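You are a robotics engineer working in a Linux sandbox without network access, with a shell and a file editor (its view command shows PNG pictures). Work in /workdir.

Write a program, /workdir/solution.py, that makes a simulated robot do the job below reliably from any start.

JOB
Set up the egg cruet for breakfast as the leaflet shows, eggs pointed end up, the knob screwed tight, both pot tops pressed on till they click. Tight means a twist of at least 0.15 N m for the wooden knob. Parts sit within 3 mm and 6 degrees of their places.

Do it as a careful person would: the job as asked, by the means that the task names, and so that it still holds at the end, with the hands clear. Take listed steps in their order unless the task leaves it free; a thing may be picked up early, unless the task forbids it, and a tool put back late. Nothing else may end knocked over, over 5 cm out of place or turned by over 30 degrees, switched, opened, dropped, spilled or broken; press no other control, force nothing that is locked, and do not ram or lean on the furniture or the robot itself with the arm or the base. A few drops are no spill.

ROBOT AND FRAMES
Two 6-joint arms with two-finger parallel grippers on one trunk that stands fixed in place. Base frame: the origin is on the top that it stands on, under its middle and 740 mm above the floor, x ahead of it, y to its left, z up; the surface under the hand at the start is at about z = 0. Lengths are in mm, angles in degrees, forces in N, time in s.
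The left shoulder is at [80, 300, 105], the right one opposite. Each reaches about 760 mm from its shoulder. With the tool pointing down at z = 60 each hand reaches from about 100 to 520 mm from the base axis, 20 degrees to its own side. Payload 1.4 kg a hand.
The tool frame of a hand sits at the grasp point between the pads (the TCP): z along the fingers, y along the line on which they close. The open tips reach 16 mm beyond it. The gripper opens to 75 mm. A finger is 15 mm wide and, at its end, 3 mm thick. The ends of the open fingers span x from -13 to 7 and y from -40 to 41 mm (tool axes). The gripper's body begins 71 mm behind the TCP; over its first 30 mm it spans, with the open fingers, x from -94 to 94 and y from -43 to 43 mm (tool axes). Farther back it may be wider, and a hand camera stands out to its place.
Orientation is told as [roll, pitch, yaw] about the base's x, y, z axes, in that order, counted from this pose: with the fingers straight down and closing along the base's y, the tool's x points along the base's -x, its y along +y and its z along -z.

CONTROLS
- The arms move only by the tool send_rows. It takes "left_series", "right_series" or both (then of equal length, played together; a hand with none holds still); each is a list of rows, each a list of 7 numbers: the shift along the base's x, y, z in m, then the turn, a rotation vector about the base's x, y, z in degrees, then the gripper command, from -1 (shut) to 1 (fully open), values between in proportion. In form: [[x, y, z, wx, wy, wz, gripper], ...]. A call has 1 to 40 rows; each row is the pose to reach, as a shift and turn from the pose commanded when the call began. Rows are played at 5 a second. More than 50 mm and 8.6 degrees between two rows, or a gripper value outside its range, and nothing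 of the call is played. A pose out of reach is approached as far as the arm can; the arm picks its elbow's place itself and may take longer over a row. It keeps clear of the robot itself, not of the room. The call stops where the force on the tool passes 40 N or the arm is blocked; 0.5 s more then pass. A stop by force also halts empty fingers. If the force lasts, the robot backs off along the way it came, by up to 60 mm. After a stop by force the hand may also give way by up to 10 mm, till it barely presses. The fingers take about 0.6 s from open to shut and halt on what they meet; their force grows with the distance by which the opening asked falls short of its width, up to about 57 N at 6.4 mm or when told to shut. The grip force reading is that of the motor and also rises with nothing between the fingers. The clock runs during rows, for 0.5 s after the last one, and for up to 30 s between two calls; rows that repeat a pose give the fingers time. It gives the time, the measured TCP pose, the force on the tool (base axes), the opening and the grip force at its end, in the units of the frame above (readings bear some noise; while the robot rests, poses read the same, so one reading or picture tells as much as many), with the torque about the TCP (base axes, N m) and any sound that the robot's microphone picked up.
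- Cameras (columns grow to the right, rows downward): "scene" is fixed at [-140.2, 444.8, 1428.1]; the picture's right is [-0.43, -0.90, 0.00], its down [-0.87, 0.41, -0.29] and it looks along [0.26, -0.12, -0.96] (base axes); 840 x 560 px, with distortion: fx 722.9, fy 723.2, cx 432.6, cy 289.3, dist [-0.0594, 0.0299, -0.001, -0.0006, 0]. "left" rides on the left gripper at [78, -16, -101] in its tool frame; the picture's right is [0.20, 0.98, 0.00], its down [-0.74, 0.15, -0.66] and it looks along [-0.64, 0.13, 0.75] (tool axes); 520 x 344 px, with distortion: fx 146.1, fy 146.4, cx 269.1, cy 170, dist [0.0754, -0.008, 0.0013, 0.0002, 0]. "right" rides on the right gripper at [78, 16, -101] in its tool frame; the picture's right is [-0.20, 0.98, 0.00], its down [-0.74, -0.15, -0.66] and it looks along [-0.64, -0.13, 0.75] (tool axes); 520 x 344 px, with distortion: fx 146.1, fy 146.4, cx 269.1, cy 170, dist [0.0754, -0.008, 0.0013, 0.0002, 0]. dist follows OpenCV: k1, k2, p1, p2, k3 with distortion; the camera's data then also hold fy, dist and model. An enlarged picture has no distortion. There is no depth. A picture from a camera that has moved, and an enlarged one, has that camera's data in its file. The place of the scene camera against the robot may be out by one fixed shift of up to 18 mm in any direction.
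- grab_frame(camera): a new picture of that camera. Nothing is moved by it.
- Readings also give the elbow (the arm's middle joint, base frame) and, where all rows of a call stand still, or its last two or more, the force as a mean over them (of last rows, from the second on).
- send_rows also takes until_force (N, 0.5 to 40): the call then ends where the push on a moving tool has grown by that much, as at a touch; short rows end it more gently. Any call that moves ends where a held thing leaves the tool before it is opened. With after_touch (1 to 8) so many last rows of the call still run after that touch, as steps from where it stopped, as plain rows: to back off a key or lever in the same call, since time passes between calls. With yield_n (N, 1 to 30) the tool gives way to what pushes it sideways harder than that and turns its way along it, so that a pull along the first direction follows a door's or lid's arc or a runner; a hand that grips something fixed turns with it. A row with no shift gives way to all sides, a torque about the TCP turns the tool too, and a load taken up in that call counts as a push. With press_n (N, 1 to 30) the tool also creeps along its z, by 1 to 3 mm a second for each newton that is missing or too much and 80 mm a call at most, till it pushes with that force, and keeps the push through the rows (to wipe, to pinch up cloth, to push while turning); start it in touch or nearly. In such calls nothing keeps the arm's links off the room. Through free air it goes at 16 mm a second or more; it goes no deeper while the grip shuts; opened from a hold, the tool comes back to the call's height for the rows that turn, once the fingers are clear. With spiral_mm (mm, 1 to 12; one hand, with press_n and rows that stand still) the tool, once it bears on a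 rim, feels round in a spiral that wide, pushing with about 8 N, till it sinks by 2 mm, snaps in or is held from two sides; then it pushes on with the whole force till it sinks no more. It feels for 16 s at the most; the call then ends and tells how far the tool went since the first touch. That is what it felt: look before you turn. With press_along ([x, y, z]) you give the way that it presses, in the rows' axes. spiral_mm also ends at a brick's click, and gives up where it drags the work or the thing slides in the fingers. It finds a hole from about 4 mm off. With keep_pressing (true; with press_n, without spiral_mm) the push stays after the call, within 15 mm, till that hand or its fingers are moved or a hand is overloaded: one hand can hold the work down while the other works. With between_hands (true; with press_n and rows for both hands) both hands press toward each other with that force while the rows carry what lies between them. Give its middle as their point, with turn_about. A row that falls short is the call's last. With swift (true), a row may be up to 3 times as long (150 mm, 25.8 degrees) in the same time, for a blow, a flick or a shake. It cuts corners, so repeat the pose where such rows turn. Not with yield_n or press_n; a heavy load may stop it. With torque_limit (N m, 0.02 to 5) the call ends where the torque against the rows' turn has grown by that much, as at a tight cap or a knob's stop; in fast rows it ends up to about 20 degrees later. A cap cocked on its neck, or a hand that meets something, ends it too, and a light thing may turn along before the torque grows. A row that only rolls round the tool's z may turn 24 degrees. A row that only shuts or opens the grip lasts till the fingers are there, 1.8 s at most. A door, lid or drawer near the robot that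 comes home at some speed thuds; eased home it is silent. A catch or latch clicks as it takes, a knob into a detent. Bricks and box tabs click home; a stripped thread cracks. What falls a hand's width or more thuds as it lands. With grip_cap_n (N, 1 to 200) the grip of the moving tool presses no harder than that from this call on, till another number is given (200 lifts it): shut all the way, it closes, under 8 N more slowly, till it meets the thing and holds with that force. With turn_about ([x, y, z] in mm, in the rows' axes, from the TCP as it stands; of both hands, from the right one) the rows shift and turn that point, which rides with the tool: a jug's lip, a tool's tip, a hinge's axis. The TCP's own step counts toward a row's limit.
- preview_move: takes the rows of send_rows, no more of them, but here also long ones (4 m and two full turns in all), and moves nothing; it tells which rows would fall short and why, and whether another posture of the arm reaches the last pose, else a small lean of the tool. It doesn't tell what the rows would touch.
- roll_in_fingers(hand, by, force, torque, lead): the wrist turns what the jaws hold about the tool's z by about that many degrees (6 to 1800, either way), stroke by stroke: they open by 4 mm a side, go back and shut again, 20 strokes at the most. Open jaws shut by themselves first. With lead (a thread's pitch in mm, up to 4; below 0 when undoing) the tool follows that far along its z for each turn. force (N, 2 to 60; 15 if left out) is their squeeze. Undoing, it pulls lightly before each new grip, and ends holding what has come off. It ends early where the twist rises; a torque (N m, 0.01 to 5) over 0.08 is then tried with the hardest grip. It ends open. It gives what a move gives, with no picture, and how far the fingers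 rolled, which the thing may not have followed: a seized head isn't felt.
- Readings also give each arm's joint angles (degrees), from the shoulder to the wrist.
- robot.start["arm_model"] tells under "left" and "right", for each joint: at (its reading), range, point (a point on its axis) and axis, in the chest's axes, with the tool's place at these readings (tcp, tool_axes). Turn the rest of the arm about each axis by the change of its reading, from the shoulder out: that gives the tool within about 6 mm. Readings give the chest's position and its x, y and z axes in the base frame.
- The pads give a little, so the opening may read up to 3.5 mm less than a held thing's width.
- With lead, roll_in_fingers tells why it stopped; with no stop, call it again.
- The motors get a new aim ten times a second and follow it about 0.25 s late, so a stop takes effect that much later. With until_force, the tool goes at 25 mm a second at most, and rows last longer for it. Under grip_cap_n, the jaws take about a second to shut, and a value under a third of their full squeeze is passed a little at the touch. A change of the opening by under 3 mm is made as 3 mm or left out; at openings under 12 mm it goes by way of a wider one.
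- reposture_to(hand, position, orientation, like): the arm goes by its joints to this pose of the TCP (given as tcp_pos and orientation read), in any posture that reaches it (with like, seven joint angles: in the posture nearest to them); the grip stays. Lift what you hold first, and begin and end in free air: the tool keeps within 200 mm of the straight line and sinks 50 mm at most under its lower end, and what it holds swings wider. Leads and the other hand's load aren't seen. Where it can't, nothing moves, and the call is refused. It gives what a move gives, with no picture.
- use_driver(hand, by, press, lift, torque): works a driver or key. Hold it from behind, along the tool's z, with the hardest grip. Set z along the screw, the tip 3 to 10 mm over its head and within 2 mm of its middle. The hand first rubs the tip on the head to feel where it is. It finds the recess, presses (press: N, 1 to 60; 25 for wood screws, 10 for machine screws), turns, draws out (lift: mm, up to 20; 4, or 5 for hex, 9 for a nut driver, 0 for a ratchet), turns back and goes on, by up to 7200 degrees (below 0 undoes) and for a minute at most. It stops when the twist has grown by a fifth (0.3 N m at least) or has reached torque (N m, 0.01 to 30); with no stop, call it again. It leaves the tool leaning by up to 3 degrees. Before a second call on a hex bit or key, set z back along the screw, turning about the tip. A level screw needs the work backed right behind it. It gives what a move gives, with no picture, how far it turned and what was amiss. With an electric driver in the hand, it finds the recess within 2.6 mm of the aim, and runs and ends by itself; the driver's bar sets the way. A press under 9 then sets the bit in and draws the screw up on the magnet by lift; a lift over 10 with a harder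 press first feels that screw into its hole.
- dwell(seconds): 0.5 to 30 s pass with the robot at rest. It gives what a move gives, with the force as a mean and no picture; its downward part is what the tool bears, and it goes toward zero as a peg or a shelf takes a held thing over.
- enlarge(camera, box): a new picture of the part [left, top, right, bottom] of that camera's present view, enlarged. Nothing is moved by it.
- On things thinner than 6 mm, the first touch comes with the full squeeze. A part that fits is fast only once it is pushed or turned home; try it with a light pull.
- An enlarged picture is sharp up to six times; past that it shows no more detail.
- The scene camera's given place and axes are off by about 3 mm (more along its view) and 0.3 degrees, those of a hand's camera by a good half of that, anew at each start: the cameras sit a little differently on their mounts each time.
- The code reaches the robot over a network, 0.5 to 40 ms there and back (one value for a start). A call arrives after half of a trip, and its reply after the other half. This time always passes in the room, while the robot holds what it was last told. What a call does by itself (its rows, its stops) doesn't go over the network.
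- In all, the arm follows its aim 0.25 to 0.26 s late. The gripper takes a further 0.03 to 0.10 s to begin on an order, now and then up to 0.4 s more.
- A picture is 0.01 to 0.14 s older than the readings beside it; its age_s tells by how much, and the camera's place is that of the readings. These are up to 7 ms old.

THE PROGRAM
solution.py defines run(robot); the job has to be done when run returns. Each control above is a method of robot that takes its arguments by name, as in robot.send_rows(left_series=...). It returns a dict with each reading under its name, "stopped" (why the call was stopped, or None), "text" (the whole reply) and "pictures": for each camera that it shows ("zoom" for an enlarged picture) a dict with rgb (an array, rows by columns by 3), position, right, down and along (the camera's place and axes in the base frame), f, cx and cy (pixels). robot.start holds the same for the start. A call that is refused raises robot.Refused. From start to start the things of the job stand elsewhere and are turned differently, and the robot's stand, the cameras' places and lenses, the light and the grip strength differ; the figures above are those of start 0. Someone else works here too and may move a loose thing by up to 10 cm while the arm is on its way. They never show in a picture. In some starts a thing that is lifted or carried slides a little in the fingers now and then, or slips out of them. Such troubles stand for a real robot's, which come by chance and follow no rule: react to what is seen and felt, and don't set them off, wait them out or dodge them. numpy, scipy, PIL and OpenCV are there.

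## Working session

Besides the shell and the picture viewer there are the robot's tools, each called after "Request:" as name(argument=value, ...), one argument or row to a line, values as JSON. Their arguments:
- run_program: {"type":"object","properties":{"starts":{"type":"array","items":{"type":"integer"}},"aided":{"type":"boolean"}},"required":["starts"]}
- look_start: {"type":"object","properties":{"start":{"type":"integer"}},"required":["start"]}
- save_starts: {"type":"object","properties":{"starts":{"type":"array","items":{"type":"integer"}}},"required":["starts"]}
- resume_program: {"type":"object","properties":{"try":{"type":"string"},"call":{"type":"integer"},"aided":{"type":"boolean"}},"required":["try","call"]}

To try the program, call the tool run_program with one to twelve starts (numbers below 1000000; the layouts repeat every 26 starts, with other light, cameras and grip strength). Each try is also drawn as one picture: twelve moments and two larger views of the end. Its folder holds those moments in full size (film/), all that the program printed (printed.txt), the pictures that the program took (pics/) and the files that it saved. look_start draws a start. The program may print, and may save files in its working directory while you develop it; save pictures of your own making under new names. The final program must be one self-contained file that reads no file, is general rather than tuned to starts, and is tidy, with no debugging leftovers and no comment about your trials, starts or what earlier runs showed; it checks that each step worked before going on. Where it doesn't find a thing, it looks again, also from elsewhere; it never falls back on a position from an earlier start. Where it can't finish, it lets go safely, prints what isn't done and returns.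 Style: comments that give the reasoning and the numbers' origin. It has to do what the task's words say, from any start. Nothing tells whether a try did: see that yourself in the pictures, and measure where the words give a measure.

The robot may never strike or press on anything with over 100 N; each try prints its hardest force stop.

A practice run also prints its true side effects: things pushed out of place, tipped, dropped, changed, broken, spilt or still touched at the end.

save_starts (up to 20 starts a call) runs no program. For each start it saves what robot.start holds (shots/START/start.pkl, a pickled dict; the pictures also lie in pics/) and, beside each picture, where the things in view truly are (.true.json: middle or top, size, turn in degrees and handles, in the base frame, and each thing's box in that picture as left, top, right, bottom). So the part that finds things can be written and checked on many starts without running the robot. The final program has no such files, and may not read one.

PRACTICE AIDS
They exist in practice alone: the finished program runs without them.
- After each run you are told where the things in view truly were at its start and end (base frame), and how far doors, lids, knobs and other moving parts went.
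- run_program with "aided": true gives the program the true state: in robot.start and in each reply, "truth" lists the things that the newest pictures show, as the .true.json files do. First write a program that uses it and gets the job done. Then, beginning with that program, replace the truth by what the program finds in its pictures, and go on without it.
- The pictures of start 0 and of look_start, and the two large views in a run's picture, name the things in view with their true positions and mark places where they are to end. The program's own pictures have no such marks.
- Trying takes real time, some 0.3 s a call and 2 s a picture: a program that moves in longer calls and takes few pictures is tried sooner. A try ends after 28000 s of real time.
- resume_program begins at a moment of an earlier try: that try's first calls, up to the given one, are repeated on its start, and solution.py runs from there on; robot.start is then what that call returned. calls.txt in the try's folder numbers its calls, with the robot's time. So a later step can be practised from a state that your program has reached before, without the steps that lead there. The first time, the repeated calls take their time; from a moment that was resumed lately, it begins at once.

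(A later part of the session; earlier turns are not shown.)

```bash
cd /workdir; cat src/a_kin.py src/b_shapes.py
```

```text
import collections
import functools
import itertools

import cv2
import numpy as np
from numpy.linalg import inv, norm
from scipy import linalg, ndimage
from scipy.sparse.csgraph import dijkstra
from scipy.spatial import ConvexHull, cKDTree
from scipy.spatial.transform import Rotation

# ---------------------------------------------------------------- poses and kinematics

X, Y, Z = np.eye(3)
SIDE = {"left": 1.0, "right": -1.0}


class Trouble(Exception):
    """A step did not go as planned."""


class Lost(Trouble):
    """The pictures do not show what was expected."""


def rot(vector):
    """Rotation matrices of rotation vectors in degrees."""
    vector = np.radians(np.asarray(vector, float))
    return Rotation.from_rotvec(vector.reshape(-1, 3)).as_matrix().reshape(vector.shape + (3,))


def rotvec(matrix):
    vector = Rotation.from_matrix(matrix[..., :3, :3].reshape(-1, 3, 3)).as_rotvec()
    return np.degrees(vector).reshape(matrix.shape[:-2] + (3,))


def unit(v):
    v = np.asarray(v, float)
    return v / np.maximum(norm(v, axis=-1, keepdims=True), 1e-12)


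def wrap(angle, period=360.0):
    return (angle + period / 2) % period - period / 2


def grid(*axes):
    return np.stack(np.meshgrid(*axes, indexing="ij"), -1).reshape(-1, len(axes)).astype(float)


def frame(p=(0, 0, 0), R=np.eye(3)):
    """4 x 4 poses; like most helpers here it takes one or a whole stack."""
    p = np.asarray(p, float)
    pose = np.zeros(np.broadcast_shapes(p.shape[:-1], R.shape[:-2]) + (4, 4))
    pose[..., :3, :3], pose[..., :3, 3], pose[..., 3, 3] = R, p, 1.0
    return pose


def turn(axis, angle):
    return frame(R=rot(np.multiply.outer(angle, axis)))


def shift(axis, length):
    return frame(np.multiply.outer(length, axis))


def carry(pose, points):
    return np.asarray(points, float) @ pose[..., :3, :3].swapaxes(-1, -2) + pose[..., None, :3, 3]


def change(start, end):
    """Shift and rotation vector from one pose to another, in base axes."""
    return np.concatenate([end[..., :3, 3] - start[..., :3, 3], rotvec(end @ inv(start))], -1)


def moved(pose, by):
    return frame(pose[..., :3, 3] + by[..., :3], rot(by[..., 3:]) @ pose[..., :3, :3])


def yaw_of(pose):
    return np.degrees(np.arctan2(-pose[..., 0, 1], pose[..., 1, 1]))


def tilt_of(pose):
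    return np.degrees(np.arccos(np.clip(pose[..., 2, 2], -1, 1)))


FINGERS_DOWN = turn(Y, 180.0)


def aim(heading, lean):
    """Jaws closing level; the fingers point down and by `lean` toward the heading."""
    return turn(Z, heading) @ turn(Y, -np.asarray(lean)) @ FINGERS_DOWN


# From robot.start["arm_model"]: the way from joint to joint with upper arm upright, forearm level and
# fingers down; each joint's axis, its angle in that posture, and its range.
LINKS = np.array([(0, 0, 105), (20, 0, 0), (0, 0, 264), (245, 0, 60), (0, 0, -74), (0, 0, 0), (-44, 0, -166.25)])
AXES = np.array([Z, Y, Y, Y, X, Z])
SQUARE = np.array([0, 0, 90, 90, 0, 0])
LOW, HIGH = np.array([-148, -88, 2, -88, -88, -118]), np.array([148, 118, 175, 88, 88, 118])
UPPER, FORE, DROP = norm(LINKS[2:5], axis=1)
FORE_BEND = np.degrees(np.arctan2(LINKS[3, 2], LINKS[3, 0]))


def chain(q):
    """Poses of the six joints and then of the tool, from the arm's foot."""
    poses = [np.eye(4)]
    for k in range(6):
        poses.append(poses[-1] @ frame(LINKS[k]) @ turn(AXES[k], q[..., k] - SQUARE[k]))
    return poses[1:] + [poses[-1] @ frame(LINKS[6]) @ FINGERS_DOWN]


def joints_for(tool):
    """The inverse of `chain`, elbow up; a pose out of reach gives a stretched elbow."""
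    wrist = tool @ inv(frame(LINKS[6]) @ FINGERS_DOWN)
    x, y, z = np.moveaxis(wrist[..., :3, 3] - LINKS[0], -1, 0)
    swing = np.arctan2(y, x)
    M = turn(Z, -np.degrees(swing)) @ wrist
    pitch, roll = np.arctan2(M[..., 0, 2], M[..., 2, 2]), np.arctan2(M[..., 1, 0], M[..., 1, 1])
    tilt = np.arcsin(np.clip(-M[..., 1, 2], -1, 1))
    r, z = np.hypot(x, y) - LINKS[1, 0] + DROP * np.sin(pitch), z + DROP * np.cos(pitch)
    bend = np.arccos(np.clip((r * r + z * z - UPPER ** 2 - FORE ** 2) / (2 * UPPER * FORE), -1, 1))
    shoulder = np.arctan2(r, z) - np.arctan2(FORE * np.sin(bend), UPPER + FORE * np.cos(bend))
    elbow = bend + np.radians(FORE_BEND)
    return np.degrees(np.stack([swing, shoulder, elbow, np.pi + pitch - shoulder - elbow, tilt, roll], -1))


def slack(q):
    """Degrees left to the nearest joint stop, or to the nearly stretched elbow."""
    return np.minimum(np.minimum(q - LOW, HIGH - q).min(-1), (q[..., 2] - FORE_BEND - 10.0) / 3)


# ---------------------------------------------------------------- shapes

class Solid:
    """An (r, z) outline swept round the z axis, round a rectangle (`core`), or with mitred corners.

    The outline runs anticlockwise: out along the bottom, up the side, in along the top.
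    """

    def __init__(self, outline, core=(0.0, 0.0), mitred=False, at=(0, 0, 0), axes=np.eye(3), crease=40.0):
        self.outline = np.array(outline, float)
        self.core, self.mitred = np.array(core, float), mitred
        self.at, self.inverse = np.array(at, float), inv(axes)
        corners = np.array([[1, 1], [-1, 1], [-1, -1], [1, -1]], float)
        if mitred:
            centres, spokes = corners * self.core, corners
        else:
            quarter = np.linspace(0, np.pi / 2, 18, endpoint=bool(self.core.any()))
            angles = np.concatenate([quarter + k * np.pi / 2 for k in range(4)])
            centres, spokes = np.repeat(corners * self.core, 18, axis=0), np.c_[np.cos(angles), np.sin(angles)]
        r, z = self.outline.T
        xy = centres + r[:, None, None] * spokes
        mesh = np.dstack([xy, np.repeat(z[:, None], len(spokes), 1)]) @ np.transpose(axes) + self.at
        dr, dz = (np.roll(self.outline, -1, 0) - self.outline).T
        out = unit(spokes + np.roll(spokes, -1, 0))
        normal = unit(np.dstack([dz[:, None, None] * out, np.repeat(-dr[:, None], len(out), 1)]) @ self.inverse)
        ring = np.repeat((r > 0)[:, None], len(out), 1)
        meridian = ring | np.roll(ring, -1, 0)
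        a = np.r_[mesh[ring], mesh[meridian]]
        b = np.r_[np.roll(mesh, -1, 1)[ring], np.roll(mesh, -1, 0)[meridian]]
        n1 = np.r_[normal[ring], normal[meridian]]
        n2 = np.r_[np.roll(normal, 1, 0)[ring], np.roll(normal, 1, 1)[meridian]]
        bend = np.degrees(np.arccos(np.clip((n1 * n2).sum(1), -1, 1)))
        pieces = np.ceil(norm(b - a, axis=1) / 9.7).astype(int) * (bend > 0.01)
        i = np.repeat(np.arange(len(a)), pieces)
        self.step = (b - a)[i] / pieces[i, None]
        self.start = a[i] + self.step * (np.arange(len(i)) - np.repeat(np.cumsum(pieces) - pieces, pieces))[:, None]
        self.n1, self.n2, self.sharp = n1[i], n2[i], bend[i] > crease
        self.low, self.high = mesh.min((0, 1)), mesh.max((0, 1))
        self.table = None

    def edges(self, eye):
        """Indices of the edge pieces that are outline or a visible crease from `eye`."""
        sight = eye - self.start
        front1, front2 = (sight * self.n1).sum(1) > 0, (sight * self.n2).sum(1) > 0
        return np.flatnonzero((front1 != front2) | (self.sharp & front1))

    def distance(self, points):
        """Signed distance, read from a table over (r, z) with 0.2 mm cells."""
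        if self.table is None:
            self.z0 = self.outline[:, 1].min() - 4.0
            size = ((self.outline.max(0) + 4.0 - [0, self.z0]) * 5).astype(int)
            mask = np.zeros(size[::-1], np.uint8)
            cv2.fillPoly(mask, [np.round((self.outline - [0, self.z0]) * 5).astype(np.int32)], 1)
            self.table = (ndimage.distance_transform_edt(1 - mask) - np.maximum(ndimage.distance_transform_edt(mask) - 1, 0)) / 5
        p = (points - self.at) @ self.inverse.T
        x, y = np.maximum(np.abs(p[..., 0]) - self.core[0], 0), np.maximum(np.abs(p[..., 1]) - self.core[1], 0)
        r, z = (np.maximum(x, y) if self.mitred else np.hypot(x, y)) * 5, (p[..., 2] - self.z0) * 5
        ri, zi = np.minimum(r, self.table.shape[1] - 1), np.clip(z, 0, self.table.shape[0] - 1)
        return self.table[(zi + 0.5).astype(int), (ri + 0.5).astype(int)] + np.hypot(r - ri, z - zi) / 5


class Hull:
    """A convex solid that only hides things or gets in their way."""

    def __init__(self, points):
        self.points = np.array(points, float)
        self.planes = np.unique(ConvexHull(self.points).equations.round(6), axis=0)
        self.low, self.high = self.points.min(0), self.points.max(0)

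    def distance(self, points):
        return (points @ self.planes[:, :3].T + self.planes[:, 3]).max(-1)


def box(half_x, half_y, z0, z1, **more):
    r = min(half_x, half_y)
    return Solid([(0, z0), (r, z0), (r, z1), (0, z1)], (half_x - r, half_y - r), True, **more)


def blocked(solid, points, eye, margin):
    """Which sight lines from `points` to `eye` pass through the solid, grown by `margin`."""
    ray = eye - points
    ray[ray == 0] = 1e-9
    grow = max(margin, 0.0)
    t1, t2 = (solid.low - grow - points) / ray, (solid.high + grow - points) / ray
    enter, leave = np.maximum(np.minimum(t1, t2).max(1), 0), np.minimum(np.maximum(t1, t2).min(1), 1)
    hit = leave > enter
    if hit.any():
        t = enter[hit, None] + (leave - enter)[hit, None] * np.linspace(0.02, 0.98, 28)
        hit[hit] = solid.distance(points[hit, None] + t[..., None] * ray[hit, None]).min(1) < margin
    return hit


class Thing:
    """Solids with a pose. `doubt` is how far that may be off: x, y, z in mm, then the turns in degrees."""

    def __init__(self, kind, pose=np.eye(4), doubt=(0.0,) * 6, solids=None, margin=-0.3, name=None):
        self.kind, self.name, self.pose = kind, name or kind, pose
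        self.doubt, self.margin = np.array(doubt, float), margin
        self.solids = solids or SHAPES.get(kind)
        self.parent = self.seat = None
        self.score, self.count, self.colour, self.known = 0.0, 0, np.zeros(3), True

    @property
    def p(self):
        return self.pose[:3, 3]

    @property
    def R(self):
        return self.pose[:3, :3]

    @property
    def root(self):
        """The lowest thing of the stack that this one sits in."""
        return self.seat.host.root if self.seat else self

    def local(self, points):
        return (points - self.p) @ self.R

    def world(self, points):
        return np.asarray(points, float) @ self.R.T + self.p

    def hides(self, points, eye):
        points, eye = self.local(points), self.local(eye)
        return np.any([blocked(s, points, eye, self.margin) for s in self.solids], axis=0)

    def distance(self, points):
        points = self.local(points)
        return np.min([s.distance(points) for s in self.solids], axis=0)

    def skin(self, spacing):
        return np.concatenate([skin(s, spacing) for s in self.solids])


class Seat:
    """A place for a part, fixed to a host; the last `depth` mm of the way into it are guided."""

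    def __init__(self, host, local, depth=0.0):
        self.host, self.local, self.depth = host, local, depth

    def __eq__(self, other):
        return other is not None and self.host is other.host and np.allclose(self.local, other.local)

    @property
    def pose(self):
        return self.host.pose @ self.local


@functools.lru_cache(maxsize=200)
def skin(solid, spacing):
    """Points on a solid's surface, about `spacing` apart."""
    fine = min(spacing, max(1.5, (solid.high - solid.low).min() / 12))
    points = grid(*[np.linspace(a, b, int((b - a) / fine) + 2) for a, b in zip(solid.low, solid.high)])
    depth = -solid.distance(points)
    points = points[(depth > -0.5) & (depth < fine)]
    return points[np.unique(np.round(points / spacing), axis=0, return_index=True)[1]] if spacing > fine else points


def egg_outline():
    s = np.sin(np.radians(np.linspace(-90, 90, 37)))
    return np.c_[20.68 * np.sqrt(1 - s * s) * (1 - 0.11 * s), 27.5 * (1 + s)]


# All sizes were measured in enlarged pictures of the parts. Each part's frame is under its middle, z up.
PLATE, RING_X, PEG_XY, ROD_TOP, SLOT_X, COLLAR, TRAY_FLOOR = 14.0, 98.0, 48.0, 125.0, 36.0, 72.0, 4.0
SHAPES = {
    "base": [Solid([(0, 8), (45.5, 8), (45.5, 14.3), (44, 15.3), (42.5, 14.3), (42.5, PLATE), (0, PLATE)], (79, 34), crease=80),
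             box(3.75, 3.75, PLATE, 111.4),
             Solid([(0, 111.4), (2.85, 111.4), (2.85, ROD_TOP - 1), (1.85, ROD_TOP), (0, ROD_TOP)], crease=80)]
    + [Solid([(16.5, PLATE), (19.7, PLATE), (19.7, 23.2), (16.5, 23.2)], at=(x, 0, 0)) for x in (RING_X, -RING_X)]
    + [Solid([(0, PLATE), (3.5, PLATE), (3.5, 25.8), (2.3, 27), (0, 27)], at=p) for p in PEG_XY * grid((1, -1), (1, -1), 0)],
    "tray": [Solid([(0, 0), (10.6, 0), (12.4, 9.2), (10.9, 10.4), (9.4, 9.2), (8.4, 5.5), (6.4, TRAY_FLOOR), (0, TRAY_FLOOR)],
                   (137.7, 117.7), crease=89)],
    "column": [Solid([(5.8, 0), (15, 0), (15, 3), (8.8, 8.3), (8.8, 37.7), (12.1, 40.5), (8.8, 48), (8.8, 75.9), (11, 82), (5.8, 82)],
                     crease=20)],
    "cup": [Solid([(0, 0), (16.8, 0), (16.8, 3.1), (7.65, 9), (7.65, 19.5), (16.1, 26.7), (22.2, 33), (23.9, 41), (24.25, 45),
                   (21.3, 45), (19, 34), (11, 27), (0, 27)], crease=70)],
    "egg": [Solid(egg_outline())],
    "nest": [Solid([(13.7, 0), (16.2, 0), (22.5, 11.7), (19.4, 11.7)])],
    "pot": [Solid([(0, 0), (15, 0), (16, 1), (16, 45), (15, 46), (12, 46), (12, 52.8), (10.8, 54), (0, 54)], crease=60)],
    "top": [Solid([(0, 0), (16, 0), (16, 12.7), (14.5, 15.85), (9, 19.4), (0, 20)], crease=70)],
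    "knob": [Solid([(0, 0), (8.9, 0), (8.9, 13.7), (12.85, 16.1), (12.85, 26.8), (12.5, 27.8), (3.4, 35.2), (0, 35.2)], crease=85)],
    "gallery": [box(42.5, 9, 0, 6), box(9, 42.5, 0, 6), Solid([(4.1, 0), (10.55, 0), (10.55, 17), (4.1, 17)], mitred=True)]
    + [Solid([(2.67, 5.95), (2.68, 5.95), (2.67, 6)], (0, 2.33), True, SLOT_X * R[:, 0], R, 179)
       for R in rot(np.outer(range(0, 360, 90), Z))],
    "block": [box(10.9, 94.8, 0, 75.8)],
    "spoon": [Solid([(0, 0), (10.6, 0), (10.6, 1.2), (8, 3.8), (4, 5.5), (0, 6)], at=(-2.75, 0, 89.7),
                    axes=np.array([[0, 0, 1], [1, 0, 0], [0, 1.49, 0]]), crease=70),
              box(1.6, 7.4, COLLAR, COLLAR + 3.5),
              Solid([(0, 0), (1.7, 0), (3.2, 4.5), (3.2, COLLAR), (0, COLLAR)], mitred=True, axes=np.diag([0.41, 1, 1]))],
    "leaflet": [box(1.5, 210.4, 0, 302.5)],
    "stand": [Solid([(0, 0), (55, 0), (55, 45), (42, 45), (42, 90), (0, 90)]), box(55, 70, 470, 690, at=(-110, 0, 0)),
              Solid([(0, 0), (22, 0), (22, 430), (0, 430)], at=(0, 0, 70), axes=rot(-19 * Y))]
    + [box(35, 100, 0, 3, at=(60, y, 0)) for y in (300, -300)]
    + [Solid([(0, 0), (38, 0), (38, 70), (50, 70), (50, 145), (0, 145)], at=(60, y, 0)) for y in (300, -300)],
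}

# A finger's sections along the tool's z: z, then x from and to, then y from and to, counted out from the pad.
FINGER = np.array([(16, -5, 4, 0, 3), (-8, -19, 8, 0, 6.5), (-24, -36, 9.5, 0.8, 11), (-40, -55, 11, 1.5, 18), (-62, -95, 12, 3, 27)])
PALM = [Hull(grid((-95, 14), (-44, 44), (-62, -100))), Hull(grid((-78, -10), (-34, 34), (-100, -200)))]
LENS = Hull(grid((68, 98), (-32, 32), (-90, -125)))


def fingertips(width):
    """The last 40 mm of both fingers as they look in a picture, in the tool's frame."""
    return [Thing("finger", frame((1.21, side * (width / 2 + 1.33), 14.46)),
                  solids=[Solid([(0, -39.5), (4.47, -39.5), (1.39, 0), (0, 0)], (-0.612, 0), True,
                                axes=np.array([[6.88, 0, 0.542], [0, 1, -0.1085 * side], [0, 0, 1]]), crease=179)])
            for side in (1, -1)]


def hand_solids(width):
    return PALM + [Hull([(x, side * (width / 2 + y), row[0]) for row in pair for x in row[1:3] for y in row[3:]])
                   for side in (1, -1) for pair in zip(FINGER, FINGER[1:])]


@functools.lru_cache(maxsize=None)
def hand_points(width):
    """Points on the hand, close together near the tips, for finding what it would touch."""
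    points = []
    for z in (16, 11, 5, -2, -10, -18, -27, -36, -45, -54, -62):
        x0, x1, y0, y1 = (np.interp(-z, -FINGER[:, 0], column) for column in FINGER.T[1:])
        sides = np.outer((1, -1), (width / 2 + y0, width / 2 + y1)).ravel()
        points.append(grid(np.linspace(x0, x1, int((x1 - x0) / 12) + 2), sides, z))
    return np.concatenate(points + [skin(PALM[0], 20.0), skin(PALM[1], 30.0), skin(LENS, 18.0), LENS.points, PALM[0].points])


class Relief:
    """The height of everything on the table. The hand always comes from above, so that is all it must know."""

    CELL, CORNER, SIZE = 2.0, np.array([-500.0, -1000.0]), (700, 1000)

    def __init__(self, things):
        self.maps = {0: np.zeros(self.SIZE, np.float32)}
        for thing in things:
            points = thing.world(thing.skin(1.5))
            np.maximum.at(self.maps[0], self.cells(points), points[:, 2].astype(np.float32))

    def cells(self, points):
        cell = np.clip(((points[..., :2] - self.CORNER) / self.CELL + 0.5).astype(int), 0, np.array(self.SIZE) - 1)
        return cell[..., 0], cell[..., 1]

    def gap(self, points, margin):
        """How high each point is over the highest thing within `margin` of it."""
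        if margin not in self.maps:
            disc = cv2.getStructuringElement(cv2.MORPH_ELLIPSE, (2 * int(margin / self.CELL) + 1,) * 2)
            self.maps[margin] = cv2.dilate(self.maps[0], disc)
        return points[..., 2] - self.maps[margin][self.cells(points)]
```

```bash
cd /workdir; cat src/c_vision.py src/d_arm.py
```

```text
# ---------------------------------------------------------------- fitting shapes to pictures

def camera_pose(data):
    return frame(data["position"], rot(rotvec(np.c_[data["right"], data["down"], data["along"]])))


class Picture:
    """One image and its lens. `camera` is the pose, shared by pictures taken from one place."""

    def __init__(self, data, camera):
        self.rgb, self.camera = np.asarray(data["rgb"]), camera
        self.f = np.array([data["f"], data.get("fy", data["f"])], float)
        self.centre = np.array([data["cx"], data["cy"]], float) - 0.5
        self.dist = np.array(data.get("dist", np.zeros(5)), float)
        self.size = np.array(self.rgb.shape[1::-1])
        self.maps = {}
        # A root makes edges in dark and bright parts count alike; colour counts extra, as shine hardly alters it.
        r, g, b = cv2.split(np.sqrt(cv2.GaussianBlur(self.rgb.astype(np.float32), (0, 0), 0.8) + 12.0) * 22.0)
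        self.image = cv2.merge([(r + g + b) / 3, 1.1 * (r - g), 0.6 * (r + g - 2 * b)])

    def project(self, points):
        p = self.camera.local(points)
        depth = np.maximum(p[..., 2], 1.0)
        x, y = p[..., 0] / depth, p[..., 1] / depth
        k1, k2, p1, p2, k3 = self.dist
        # The lens polynomial folds back beyond the picture's corners.
        r2 = np.minimum(x * x + y * y, 0.3 * ((self.size / self.f) ** 2).sum())
        gain = 1 + r2 * (k1 + r2 * (k2 + r2 * k3)) + np.clip(2 * p1 * y + 2 * p2 * x, -0.05, 0.05)
        return np.stack([x * gain + p2 * r2, y * gain + p1 * r2], -1) * self.f + self.centre

    def holds(self, pixels, border=3):
        return ((pixels > border) & (pixels < self.size - 1 - border)).all(-1)

    def sample(self, pixels, image=None):
        maps = np.clip(pixels, -9, 3000).astype(np.float32)
        return cv2.remap(self.image if image is None else image, maps, None, cv2.INTER_LINEAR, borderMode=cv2.BORDER_REPLICATE)

    def shows(self, points, screens):
        seen = self.holds(self.project(points))
        for screen in screens:
            if seen.any():
                seen[seen] = ~screen.hides(points[seen], self.camera.p)
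        return seen

    def colours(self, points):
        """Brightness against the picture's, redness and yellowness; as logarithms, so the exposure drops out."""
        pixels = np.clip(self.project(points) + 0.5, 0, self.size - 1).astype(int)
        r, g, b = np.moveaxis(np.log(self.rgb[pixels[..., 1], pixels[..., 0]] + 8.0), -1, 0)
        return np.stack([g - np.log(np.median(self.rgb[::8, ::8, 1]) + 8.0), r - g, g - b], -1)

    def edge_maps(self, slop):
        """For eight directions: is there such an edge within `slop` pixels, more than is usual around here?"""
        if slop not in self.maps:
            gx, gy = (cv2.Scharr(self.image, -1, *order, scale=1 / 32) for order in ((1, 0), (0, 1)))
            xx, yy, xy = (gx * gx).sum(2), (gy * gy).sum(2), (gx * gy).sum(2)
            power, angle = np.hypot(xx - yy, 2 * xy), np.degrees(np.arctan2(2 * xy, xx - yy)) / 2
            clear = power / (power + 3.5 ** 2 + 0.5 * cv2.dilate(power, np.ones((3, 3)))) * 1.5
            maps = []
            for k in range(8):
                m = (clear * np.exp(-(wrap(angle - 22.5 * k, 180.0) / 22.0) ** 2)).astype(np.float32)
                m = cv2.dilate(m, cv2.getStructuringElement(cv2.MORPH_ELLIPSE, (2 * slop - 1,) * 2))
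                maps.append(np.pad(cv2.GaussianBlur(m, (0, 0), 0.6 * slop) - 0.7 * cv2.blur(m, (10 * slop + 5,) * 2), 1))
            self.maps[slop] = np.array(maps)
        return self.maps[slop]

    def outline(self, thing, spacing):
        """Points every `spacing` pixels on the thing's edges, with their directions, in its own frame."""
        eye = thing.local(self.camera.p)
        chosen = [s.edges(eye) for s in thing.solids]
        start = np.concatenate([s.start[i] for s, i in zip(thing.solids, chosen)])
        step = np.concatenate([s.step[i] for s, i in zip(thing.solids, chosen)])
        a, b = self.project(thing.world(start)), self.project(thing.world(start + step))
        length = norm(b - a, axis=1) * (self.holds(a, -25) & self.holds(b, -25))
        end = np.cumsum(length)
        marks = np.arange(spacing / 2, end[-1], spacing)
        i = np.searchsorted(end, marks)
        self.picked = (chosen, i, 1 - (end[i] - marks) / length[i])  #DEV
        return start[i] + step[i] * (1 - (end[i] - marks) / length[i])[:, None], unit(step[i])


class Edges:
    """The visible model edges of some things in one picture."""

    def __init__(self, picture, things, screens, spacing=4.0):
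        self.picture, self.things = picture, things
        parts = [picture.outline(t, spacing) for t in things]
        owner = np.concatenate([np.full(len(p), k) for k, (p, _) in enumerate(parts)])
        local = np.concatenate([p for p, _ in parts])
        world = np.concatenate([t.world(p) for t, (p, _) in zip(things, parts)])
        along = np.concatenate([d @ t.R.T for t, (_, d) in zip(things, parts)])
        seen = picture.shows(world, dict.fromkeys([*things, *screens]))
        self.seen = seen  #DEV
        self.owner, self.local, self.pixels = owner[seen], local[seen], picture.project(world[seen])
        self.along = unit(picture.project(world[seen] + 0.2 * along[seen]) - self.pixels)
        self.across = self.along[:, ::-1] * [1, -1]

    def world(self):
        R, p = np.array([t.R for t in self.things]), np.array([t.p for t in self.things])
        return np.einsum("nij,nj->ni", R[self.owner], self.local) + p[self.owner]

    def support(self, pixels, slop):
        """How well the edges would fit at other pixels; one figure for each set of them."""
        maps = self.picture.edge_maps(slop)
        way = np.round(np.degrees(np.arctan2(self.across[:, 1], self.across[:, 0])) / 22.5).astype(int) % 8
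        cell = np.clip(pixels + 1.5, 0, self.picture.size + 1).astype(int)
        return maps[way, cell[..., 1], cell[..., 0]].mean(-1)

    def measure(self, reach):
        """For each point the clearest picture edges within `reach` pixels that run the same way."""
        steps = np.arange(-reach - 1.5, reach + 1.6, 0.5)
        line = self.pixels[:, None] + steps[:, None] * self.across[:, None]
        strips = [self.picture.sample(line + k * self.along[:, None]) for k in (-1.5, 0.0, 1.5)]
        mean = sum(strips) / 3
        slope = norm(mean[:, 2:] - mean[:, :-2], axis=2)
        skew = norm(strips[2] - strips[0], axis=2)[:, 1:-1] / 3
        before, here, after = slope[:, :-2], slope[:, 1:-1], slope[:, 2:]
        clear = here ** 2 / (here ** 2 + 3.0 ** 2) * np.exp(-(skew[:, 1:-1] / (0.45 * here + 0.5)) ** 2)
        clear *= (here >= before) & (here > after)
        place = steps[2:-2] + 0.25 * (after - before) / np.maximum(2 * here - before - after, 1e-6)
        best = np.argsort(-clear, axis=1)[:, :5]
        self.clear, self.place = np.take_along_axis(clear, best, 1), np.take_along_axis(place, best, 1)
        self.place[self.clear == 0] = 0.0


def spread_of(body):
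    return np.diag(body.doubt) if body.doubt.ndim == 1 else body.doubt


def fit(pictures, things, screens, free, blur=(3.0, 1.5, 0.8)):
    """Moves the `free` cameras and things, each within its doubt, till the model's edges lie on the pictures'.

    `blur` is how many pixels off an edge may lie, round by round. Returns the share of edges that were found.
    """
    spread = linalg.block_diag(*[spread_of(body) for body in free])
    spread = spread[:, spread.any(0)]
    state = np.zeros(spread.shape[1])
    for width in blur:
        sets = [e for e in (Edges(p, things, screens) for p in pictures) if len(e.owner)]
        for edges in sets:
            edges.measure(np.ceil(2.5 * width + 1))
        for _ in range(5):
            H, g = np.eye(len(state)), -state
            found, count = np.zeros(len(things)), np.zeros(len(things))
            for edges in sets:
                picture, points = edges.picture, edges.world()
                pixels = picture.project(points)
                pull = np.stack([((picture.project(points + 0.1 * d) - pixels) * edges.across).sum(1) * 10 for d in np.eye(3)], 1)
                miss = edges.place - ((pixels - edges.pixels) * edges.across).sum(1)[:, None]
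                # The shapes are known to about 0.12 mm, which counts where a pixel is smaller than that.
                variance = width ** 2 + (0.12 * norm(pull, axis=1)) ** 2
                match = edges.clear * np.exp(-0.5 * miss ** 2 / variance[:, None])
                weight = match.sum(1) / (match.sum(1) + 0.25)
                miss = (match ** 2 * miss).sum(1) / np.maximum((match ** 2).sum(1), 1e-12)
                J = np.zeros((len(points), 6 * len(free)))
                for k, body in enumerate(free):
                    sign = np.array([body in (t, t.parent) for t in things])[edges.owner] - float(body is picture.camera)
                    rows = sign != 0
                    if rows.any():
                        J[rows, 6 * k:6 * k + 6] = sign[rows, None] * np.c_[pull[rows], np.radians(np.cross(points[rows] - body.p, pull[rows]))]
                J = J @ spread
                number = np.bincount(edges.owner, minlength=len(things))
                found += np.bincount(edges.owner, match.max(1), len(things))
                count += number
                # Neighbouring points err together, so a long outline doesn't count in proportion.
                weight /= variance * np.sqrt(1 + number[edges.owner] / 40)
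                H, g = H + J.T @ (J * weight[:, None]), g + J.T @ (weight * miss)
            step = np.linalg.solve(H, g)
            state = state + step
            for body, by in zip(free, (spread @ step).reshape(-1, 6)):
                if by.any():
                    move = moved(body.pose, by) @ inv(body.pose)
                    for rider in [body] + [t for t in dict.fromkeys([*things, *screens]) if t.parent is body]:
                        rider.pose = move @ rider.pose
    covariance = spread @ np.linalg.solve(H, spread.T)
    for k, body in enumerate(free):
        body.covariance = covariance[6 * k:6 * k + 6, 6 * k:6 * k + 6]
    for thing, hits, number in zip(things, found, count):
        thing.score, thing.count = hits / max(number, 1), number
    return found.sum() / max(count.sum(), 1)


def swivel_search(picture, things, screens, pivot, span):
    """The likeliest turns of the camera about `pivot`, up to `span` degrees about each axis."""
    edges = Edges(picture, things, screens, spacing=5.0)
    arm = edges.world() - pivot
    flow = np.array([picture.project(pivot + arm @ rot(d)) - edges.pixels for d in np.eye(3)])
    turns = grid(*[np.arange(-span, span + 0.1, 1.0)] * 3)
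    score = edges.support(edges.pixels + np.tensordot(turns, flow, 1), 3)
    best = []
    for _ in range(4):
        best.append(turns[np.argmax(score)])
        score[norm(turns - best[-1], axis=1) < 2.5] = -9
    return best


SCATTER = np.random.default_rng(0).normal(size=(5000, 6)) * np.linspace(0.3, 1.6, 5000)[:, None]


def hunt(pictures, thing, screens):
    """For a thing that is farther off than `fit` can pull it: tries poses all over its doubt and keeps the best."""
    def attempt(pose):
        thing.pose = pose
        return fit(pictures, [thing], screens, [thing]) + 0.04 * (pose is start)

    start, edges = thing.pose, Edges(pictures[-1], [thing], screens, spacing=7.0)
    tries = [start]
    if len(edges.owner) > 5:
        poses = moved(start, SCATTER @ spread_of(thing).T)
        tries += list(poses[np.argsort(-edges.support(pictures[-1].project(carry(poses, edges.local)), 3))[:4]])
    attempt(max(tries, key=attempt))
# ---------------------------------------------------------------- the arms

def own_room(q):
    """How far the hand is from where the robot refuses to bring it nearer its own shoulder (fitted to preview_move)."""
    poses = chain(q)
    shoulder, elbow = poses[1][..., :3, 3], poses[2][..., :3, 3]
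    lens, tips, palm = np.moveaxis(carry(poses[-1], [(78, 0, -101), (-30, 0, 19), (-34, 0, -57)]), -2, 0)
    along = np.clip(((lens - shoulder) * (elbow - shoulder)).sum(-1, keepdims=True) / UPPER ** 2, 0, 1)
    gaps = (lens - shoulder - along * (elbow - shoulder), lens - shoulder, tips - shoulder, palm - 87 * Z)
    return np.min([norm(gap, axis=-1) - least for gap, least in zip(gaps, (62, 72, 95, 131))], axis=0)


def rows_along(corners, speed=1.0):
    """Joint angles row by row along straight legs; `speed` 1 is 30 mm or 6.5 degrees a row, eased at both ends."""
    fine = np.concatenate([np.linspace(a, b, 12) for a, b in zip(corners, corners[1:])])
    tools = chain(fine)[-1]
    steps = change(tools[:-1], tools[1:])
    way = np.r_[0, np.cumsum(np.max([norm(steps[:, :3], axis=1) / 30, norm(steps[:, 3:], axis=1) / 6.5,
                                     np.abs(np.diff(fine, axis=0)).max(1) / 9], axis=0) + 1e-9)] / speed
    strides = np.r_[0.3, 0.65, np.ones(max(int(way[-1] - 0.8), 0)), 0.6, 0.25]
    marks = np.cumsum(strides) / strides.sum() * way[-1]
    return np.stack([np.interp(marks, way, angles) for angles in fine.T], 1)


class Arm:
    """One arm, and how its true pose differs from its readings, as learnt from what its camera sees."""

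    # How far off these may be at first: the foot's place and turn, the six joint zeros, the hand on the wrist.
    DOUBT = np.array([12, 12, 8, 0.6, 0.6, 0.6, 1.2, 1.2, 1.5, 2.5, 2.5, 3.0, 0.8, 0.8, 0.8, 0.2, 0.2, 0.2])
    # What no model foretells (degrees a joint): play in the gears, most in the first, and give under load.
    PLAY = np.array([0.2, 0.12, 0.15, 0.2, 0.2, 0.2])
    # Stiffness of the joints in N mm a degree, from how far they yielded while pressing.
    SPRINGS = np.array([1400, 1400, 1400, 350, 350, 350])

    def __init__(self, robot, hand):
        self.robot, self.hand = robot, hand
        self.foot, self.heard = frame((60.0, 300.0 * SIDE[hand], 0.0)), ""
        self.note(robot.start)
        self.mount = inv(self.foot @ chain(self.q)[-1]) @ camera_pose(robot.start["pictures"][hand])
        self.errors, self.covariance, self.sightings = np.zeros(18), np.diag(self.DOUBT ** 2), []
        self.rest = np.eye(4)
        self.jaws, self.held, self.in_hand, self.row = 75.0, None, None, None

    def note(self, reply):
        def value(name):
            return np.array(reply[f"{self.hand}_{name}"], float)

        read = frame(value("tcp_pos"), Rotation.from_euler("xyz", value("orientation"), degrees=True).as_matrix())
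        self.q = joints_for(inv(self.foot) @ read @ FINGERS_DOWN)
        self.width, self.force, self.torque = float(value("width")), value("force"), value("wrist_torque")
        self.reply = reply
        self.heard += str(reply.get("heard") or "")
        if reply.get("stopped") or reply.get("heard"):  #DEV
            say("  !!", self.hand, reply.get("stopped"), reply.get("heard"), self.width, self.force)  #DEV

    @property
    def clicked(self):
        return "snap" in self.heard or "click" in self.heard

    def model(self, q, errors):
        return moved(self.foot, errors[..., :6]) @ chain(q + errors[..., 6:12])[-1] @ moved(np.eye(4), errors[..., 12:])

    def tool_at(self, q):
        return self.rest @ self.model(q, self.errors)

    @property
    def tool(self):
        return self.tool_at(self.q)

    def joints(self, tool):
        """The readings at which the tool is truly at this pose."""
        foot, wrist = self.rest @ moved(self.foot, self.errors[:6]), moved(np.eye(4), self.errors[12:])
        return joints_for(inv(foot) @ tool @ inv(wrist)) - self.errors[6:12]

    def slack(self, q):
        return np.minimum(slack(q), slack(q + self.errors[6:12]))

    def slopes(self, q):
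        """The camera's poses at these readings, and how each of the errors moves them."""
        errors = self.errors + np.r_[np.zeros((1, 18)), 0.01 * np.eye(18)]
        cameras = self.model(q[:, None], errors) @ self.mount
        return cameras[:, 0], 100 * change(cameras[:, :1], cameras[:, 1:]).swapaxes(1, 2)

    def noise(self, slopes):
        play = slopes[..., 6:12] * self.PLAY
        return play @ play.swapaxes(-1, -2) + np.diag([0.4] * 3 + [0.08] * 3) ** 2

    def camera(self):
        slopes = self.slopes(self.q[None])[1][0]
        return Thing("camera", self.tool @ self.mount, np.linalg.cholesky(slopes @ self.covariance @ slopes.T + self.noise(slopes)))

    def learn(self, camera):
        """Fits the errors to all sightings, one for each posture; what is left of the newest holds till the arm travels on."""
        self.sightings = [s for s in self.sightings if np.abs(s[0] - self.q).max() > 8] + [(self.q, camera.pose, camera.covariance)]
        q, seen, covariance = (np.array(column) for column in zip(*self.sightings))
        for step in range(4):
            cameras, slopes = self.slopes(q)
            whiten = inv(np.linalg.cholesky(4 * covariance + self.noise(slopes)))
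            J, miss = whiten @ slopes, whiten @ change(cameras, seen)[..., None]
            trust = 1 / np.sqrt(1 + (step > 1) * (miss ** 2).sum(1, keepdims=True) / 15)
            J, miss = (J * trust).reshape(-1, 18), (miss * trust).ravel()
            self.covariance = inv(J.T @ J + np.diag(self.DOUBT ** -2.0))
            self.errors = self.errors + self.covariance @ (J.T @ miss - self.errors / self.DOUBT ** 2)
        self.rest = camera.pose @ inv(self.model(self.q, self.errors) @ self.mount)

    def body(self, q):
        """Rough hulls of upper arm, forearm and hand at these readings."""
        poses = [self.foot @ pose for pose in chain(q)]
        ball = 52 * unit(grid(*[(-1, 0, 1)] * 3))
        limbs = [Hull(np.r_[ball + a[:3, 3], ball + b[:3, 3]]) for a, b in zip(poses[1:4], poses[2:5])]
        return Thing("arm", solids=limbs + [Hull(carry(poses[-1], hand_points(75)))], margin=10.0)

    def play(self, path, **options):
        """Sends joint angles as rows, counted from the readings, so that the sag under the command is kept.

        Returns False if the call was stopped. 20 rows a call stay under half a turn, as a rotation vector must.
        """
        tools = chain(np.vstack([self.q, path]))[-1]
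        for k in range(0, len(tools) - 1, 20):
            steps = change(tools[k], tools[k + 1:k + 21])
            rows = np.c_[steps[:, :3] / 1000, steps[:, 3:], np.full(len(steps), self.jaws / 37.5 - 1)]
            self.note(self.robot.send_rows(**{f"{self.hand}_series": rows.round(6).tolist()}, **options))
            if self.reply["stopped"]:
                return False
        return True

    def set_jaws(self, opening, **options):
        self.jaws = float(np.clip(opening, 0, 75))
        self.play([self.q] * 2, **options)

    def line(self, target, stride=10.0, **options):
        """A straight move, `stride` mm a row, slowing at its end. A small correction lands best as one row."""
        start = self.tool
        way = change(start, target)
        rows = max(norm(way[:3]) / stride, norm(way[3:]) / 5)
        strides = np.r_[np.ones(int(rows) + 1), [0.5, 0.25] * int(norm(way[:3]) > 4)]
        return self.play(self.joints(moved(start, np.outer(np.cumsum(strides) / strides.sum(), way))), **options)

    def rise(self, by, stride=10.0, **options):
        return self.line(shift(Z, by) @ self.tool, stride, **options)

    def levers(self):
        """How many mm the tool rises for a radian of each joint."""
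        return (chain(self.q + np.degrees(1e-3) * np.eye(6))[-1][:, 2, 3] - chain(self.q)[-1][2, 3]) * 1e3

    def give(self):
        """How many mm the tool yields to a newton from below."""
        return np.radians(self.levers() ** 2 / self.SPRINGS).sum()

    def bear(self, newtons):
        """Presses straight down by so much more. Merely aiming lower would also push the soft arm's hand sideways."""
        rows = int(abs(newtons) / 2.5) + 1
        return self.play(self.q - np.outer(np.arange(1, rows + 1) / rows, newtons * self.levers() / self.SPRINGS))
```

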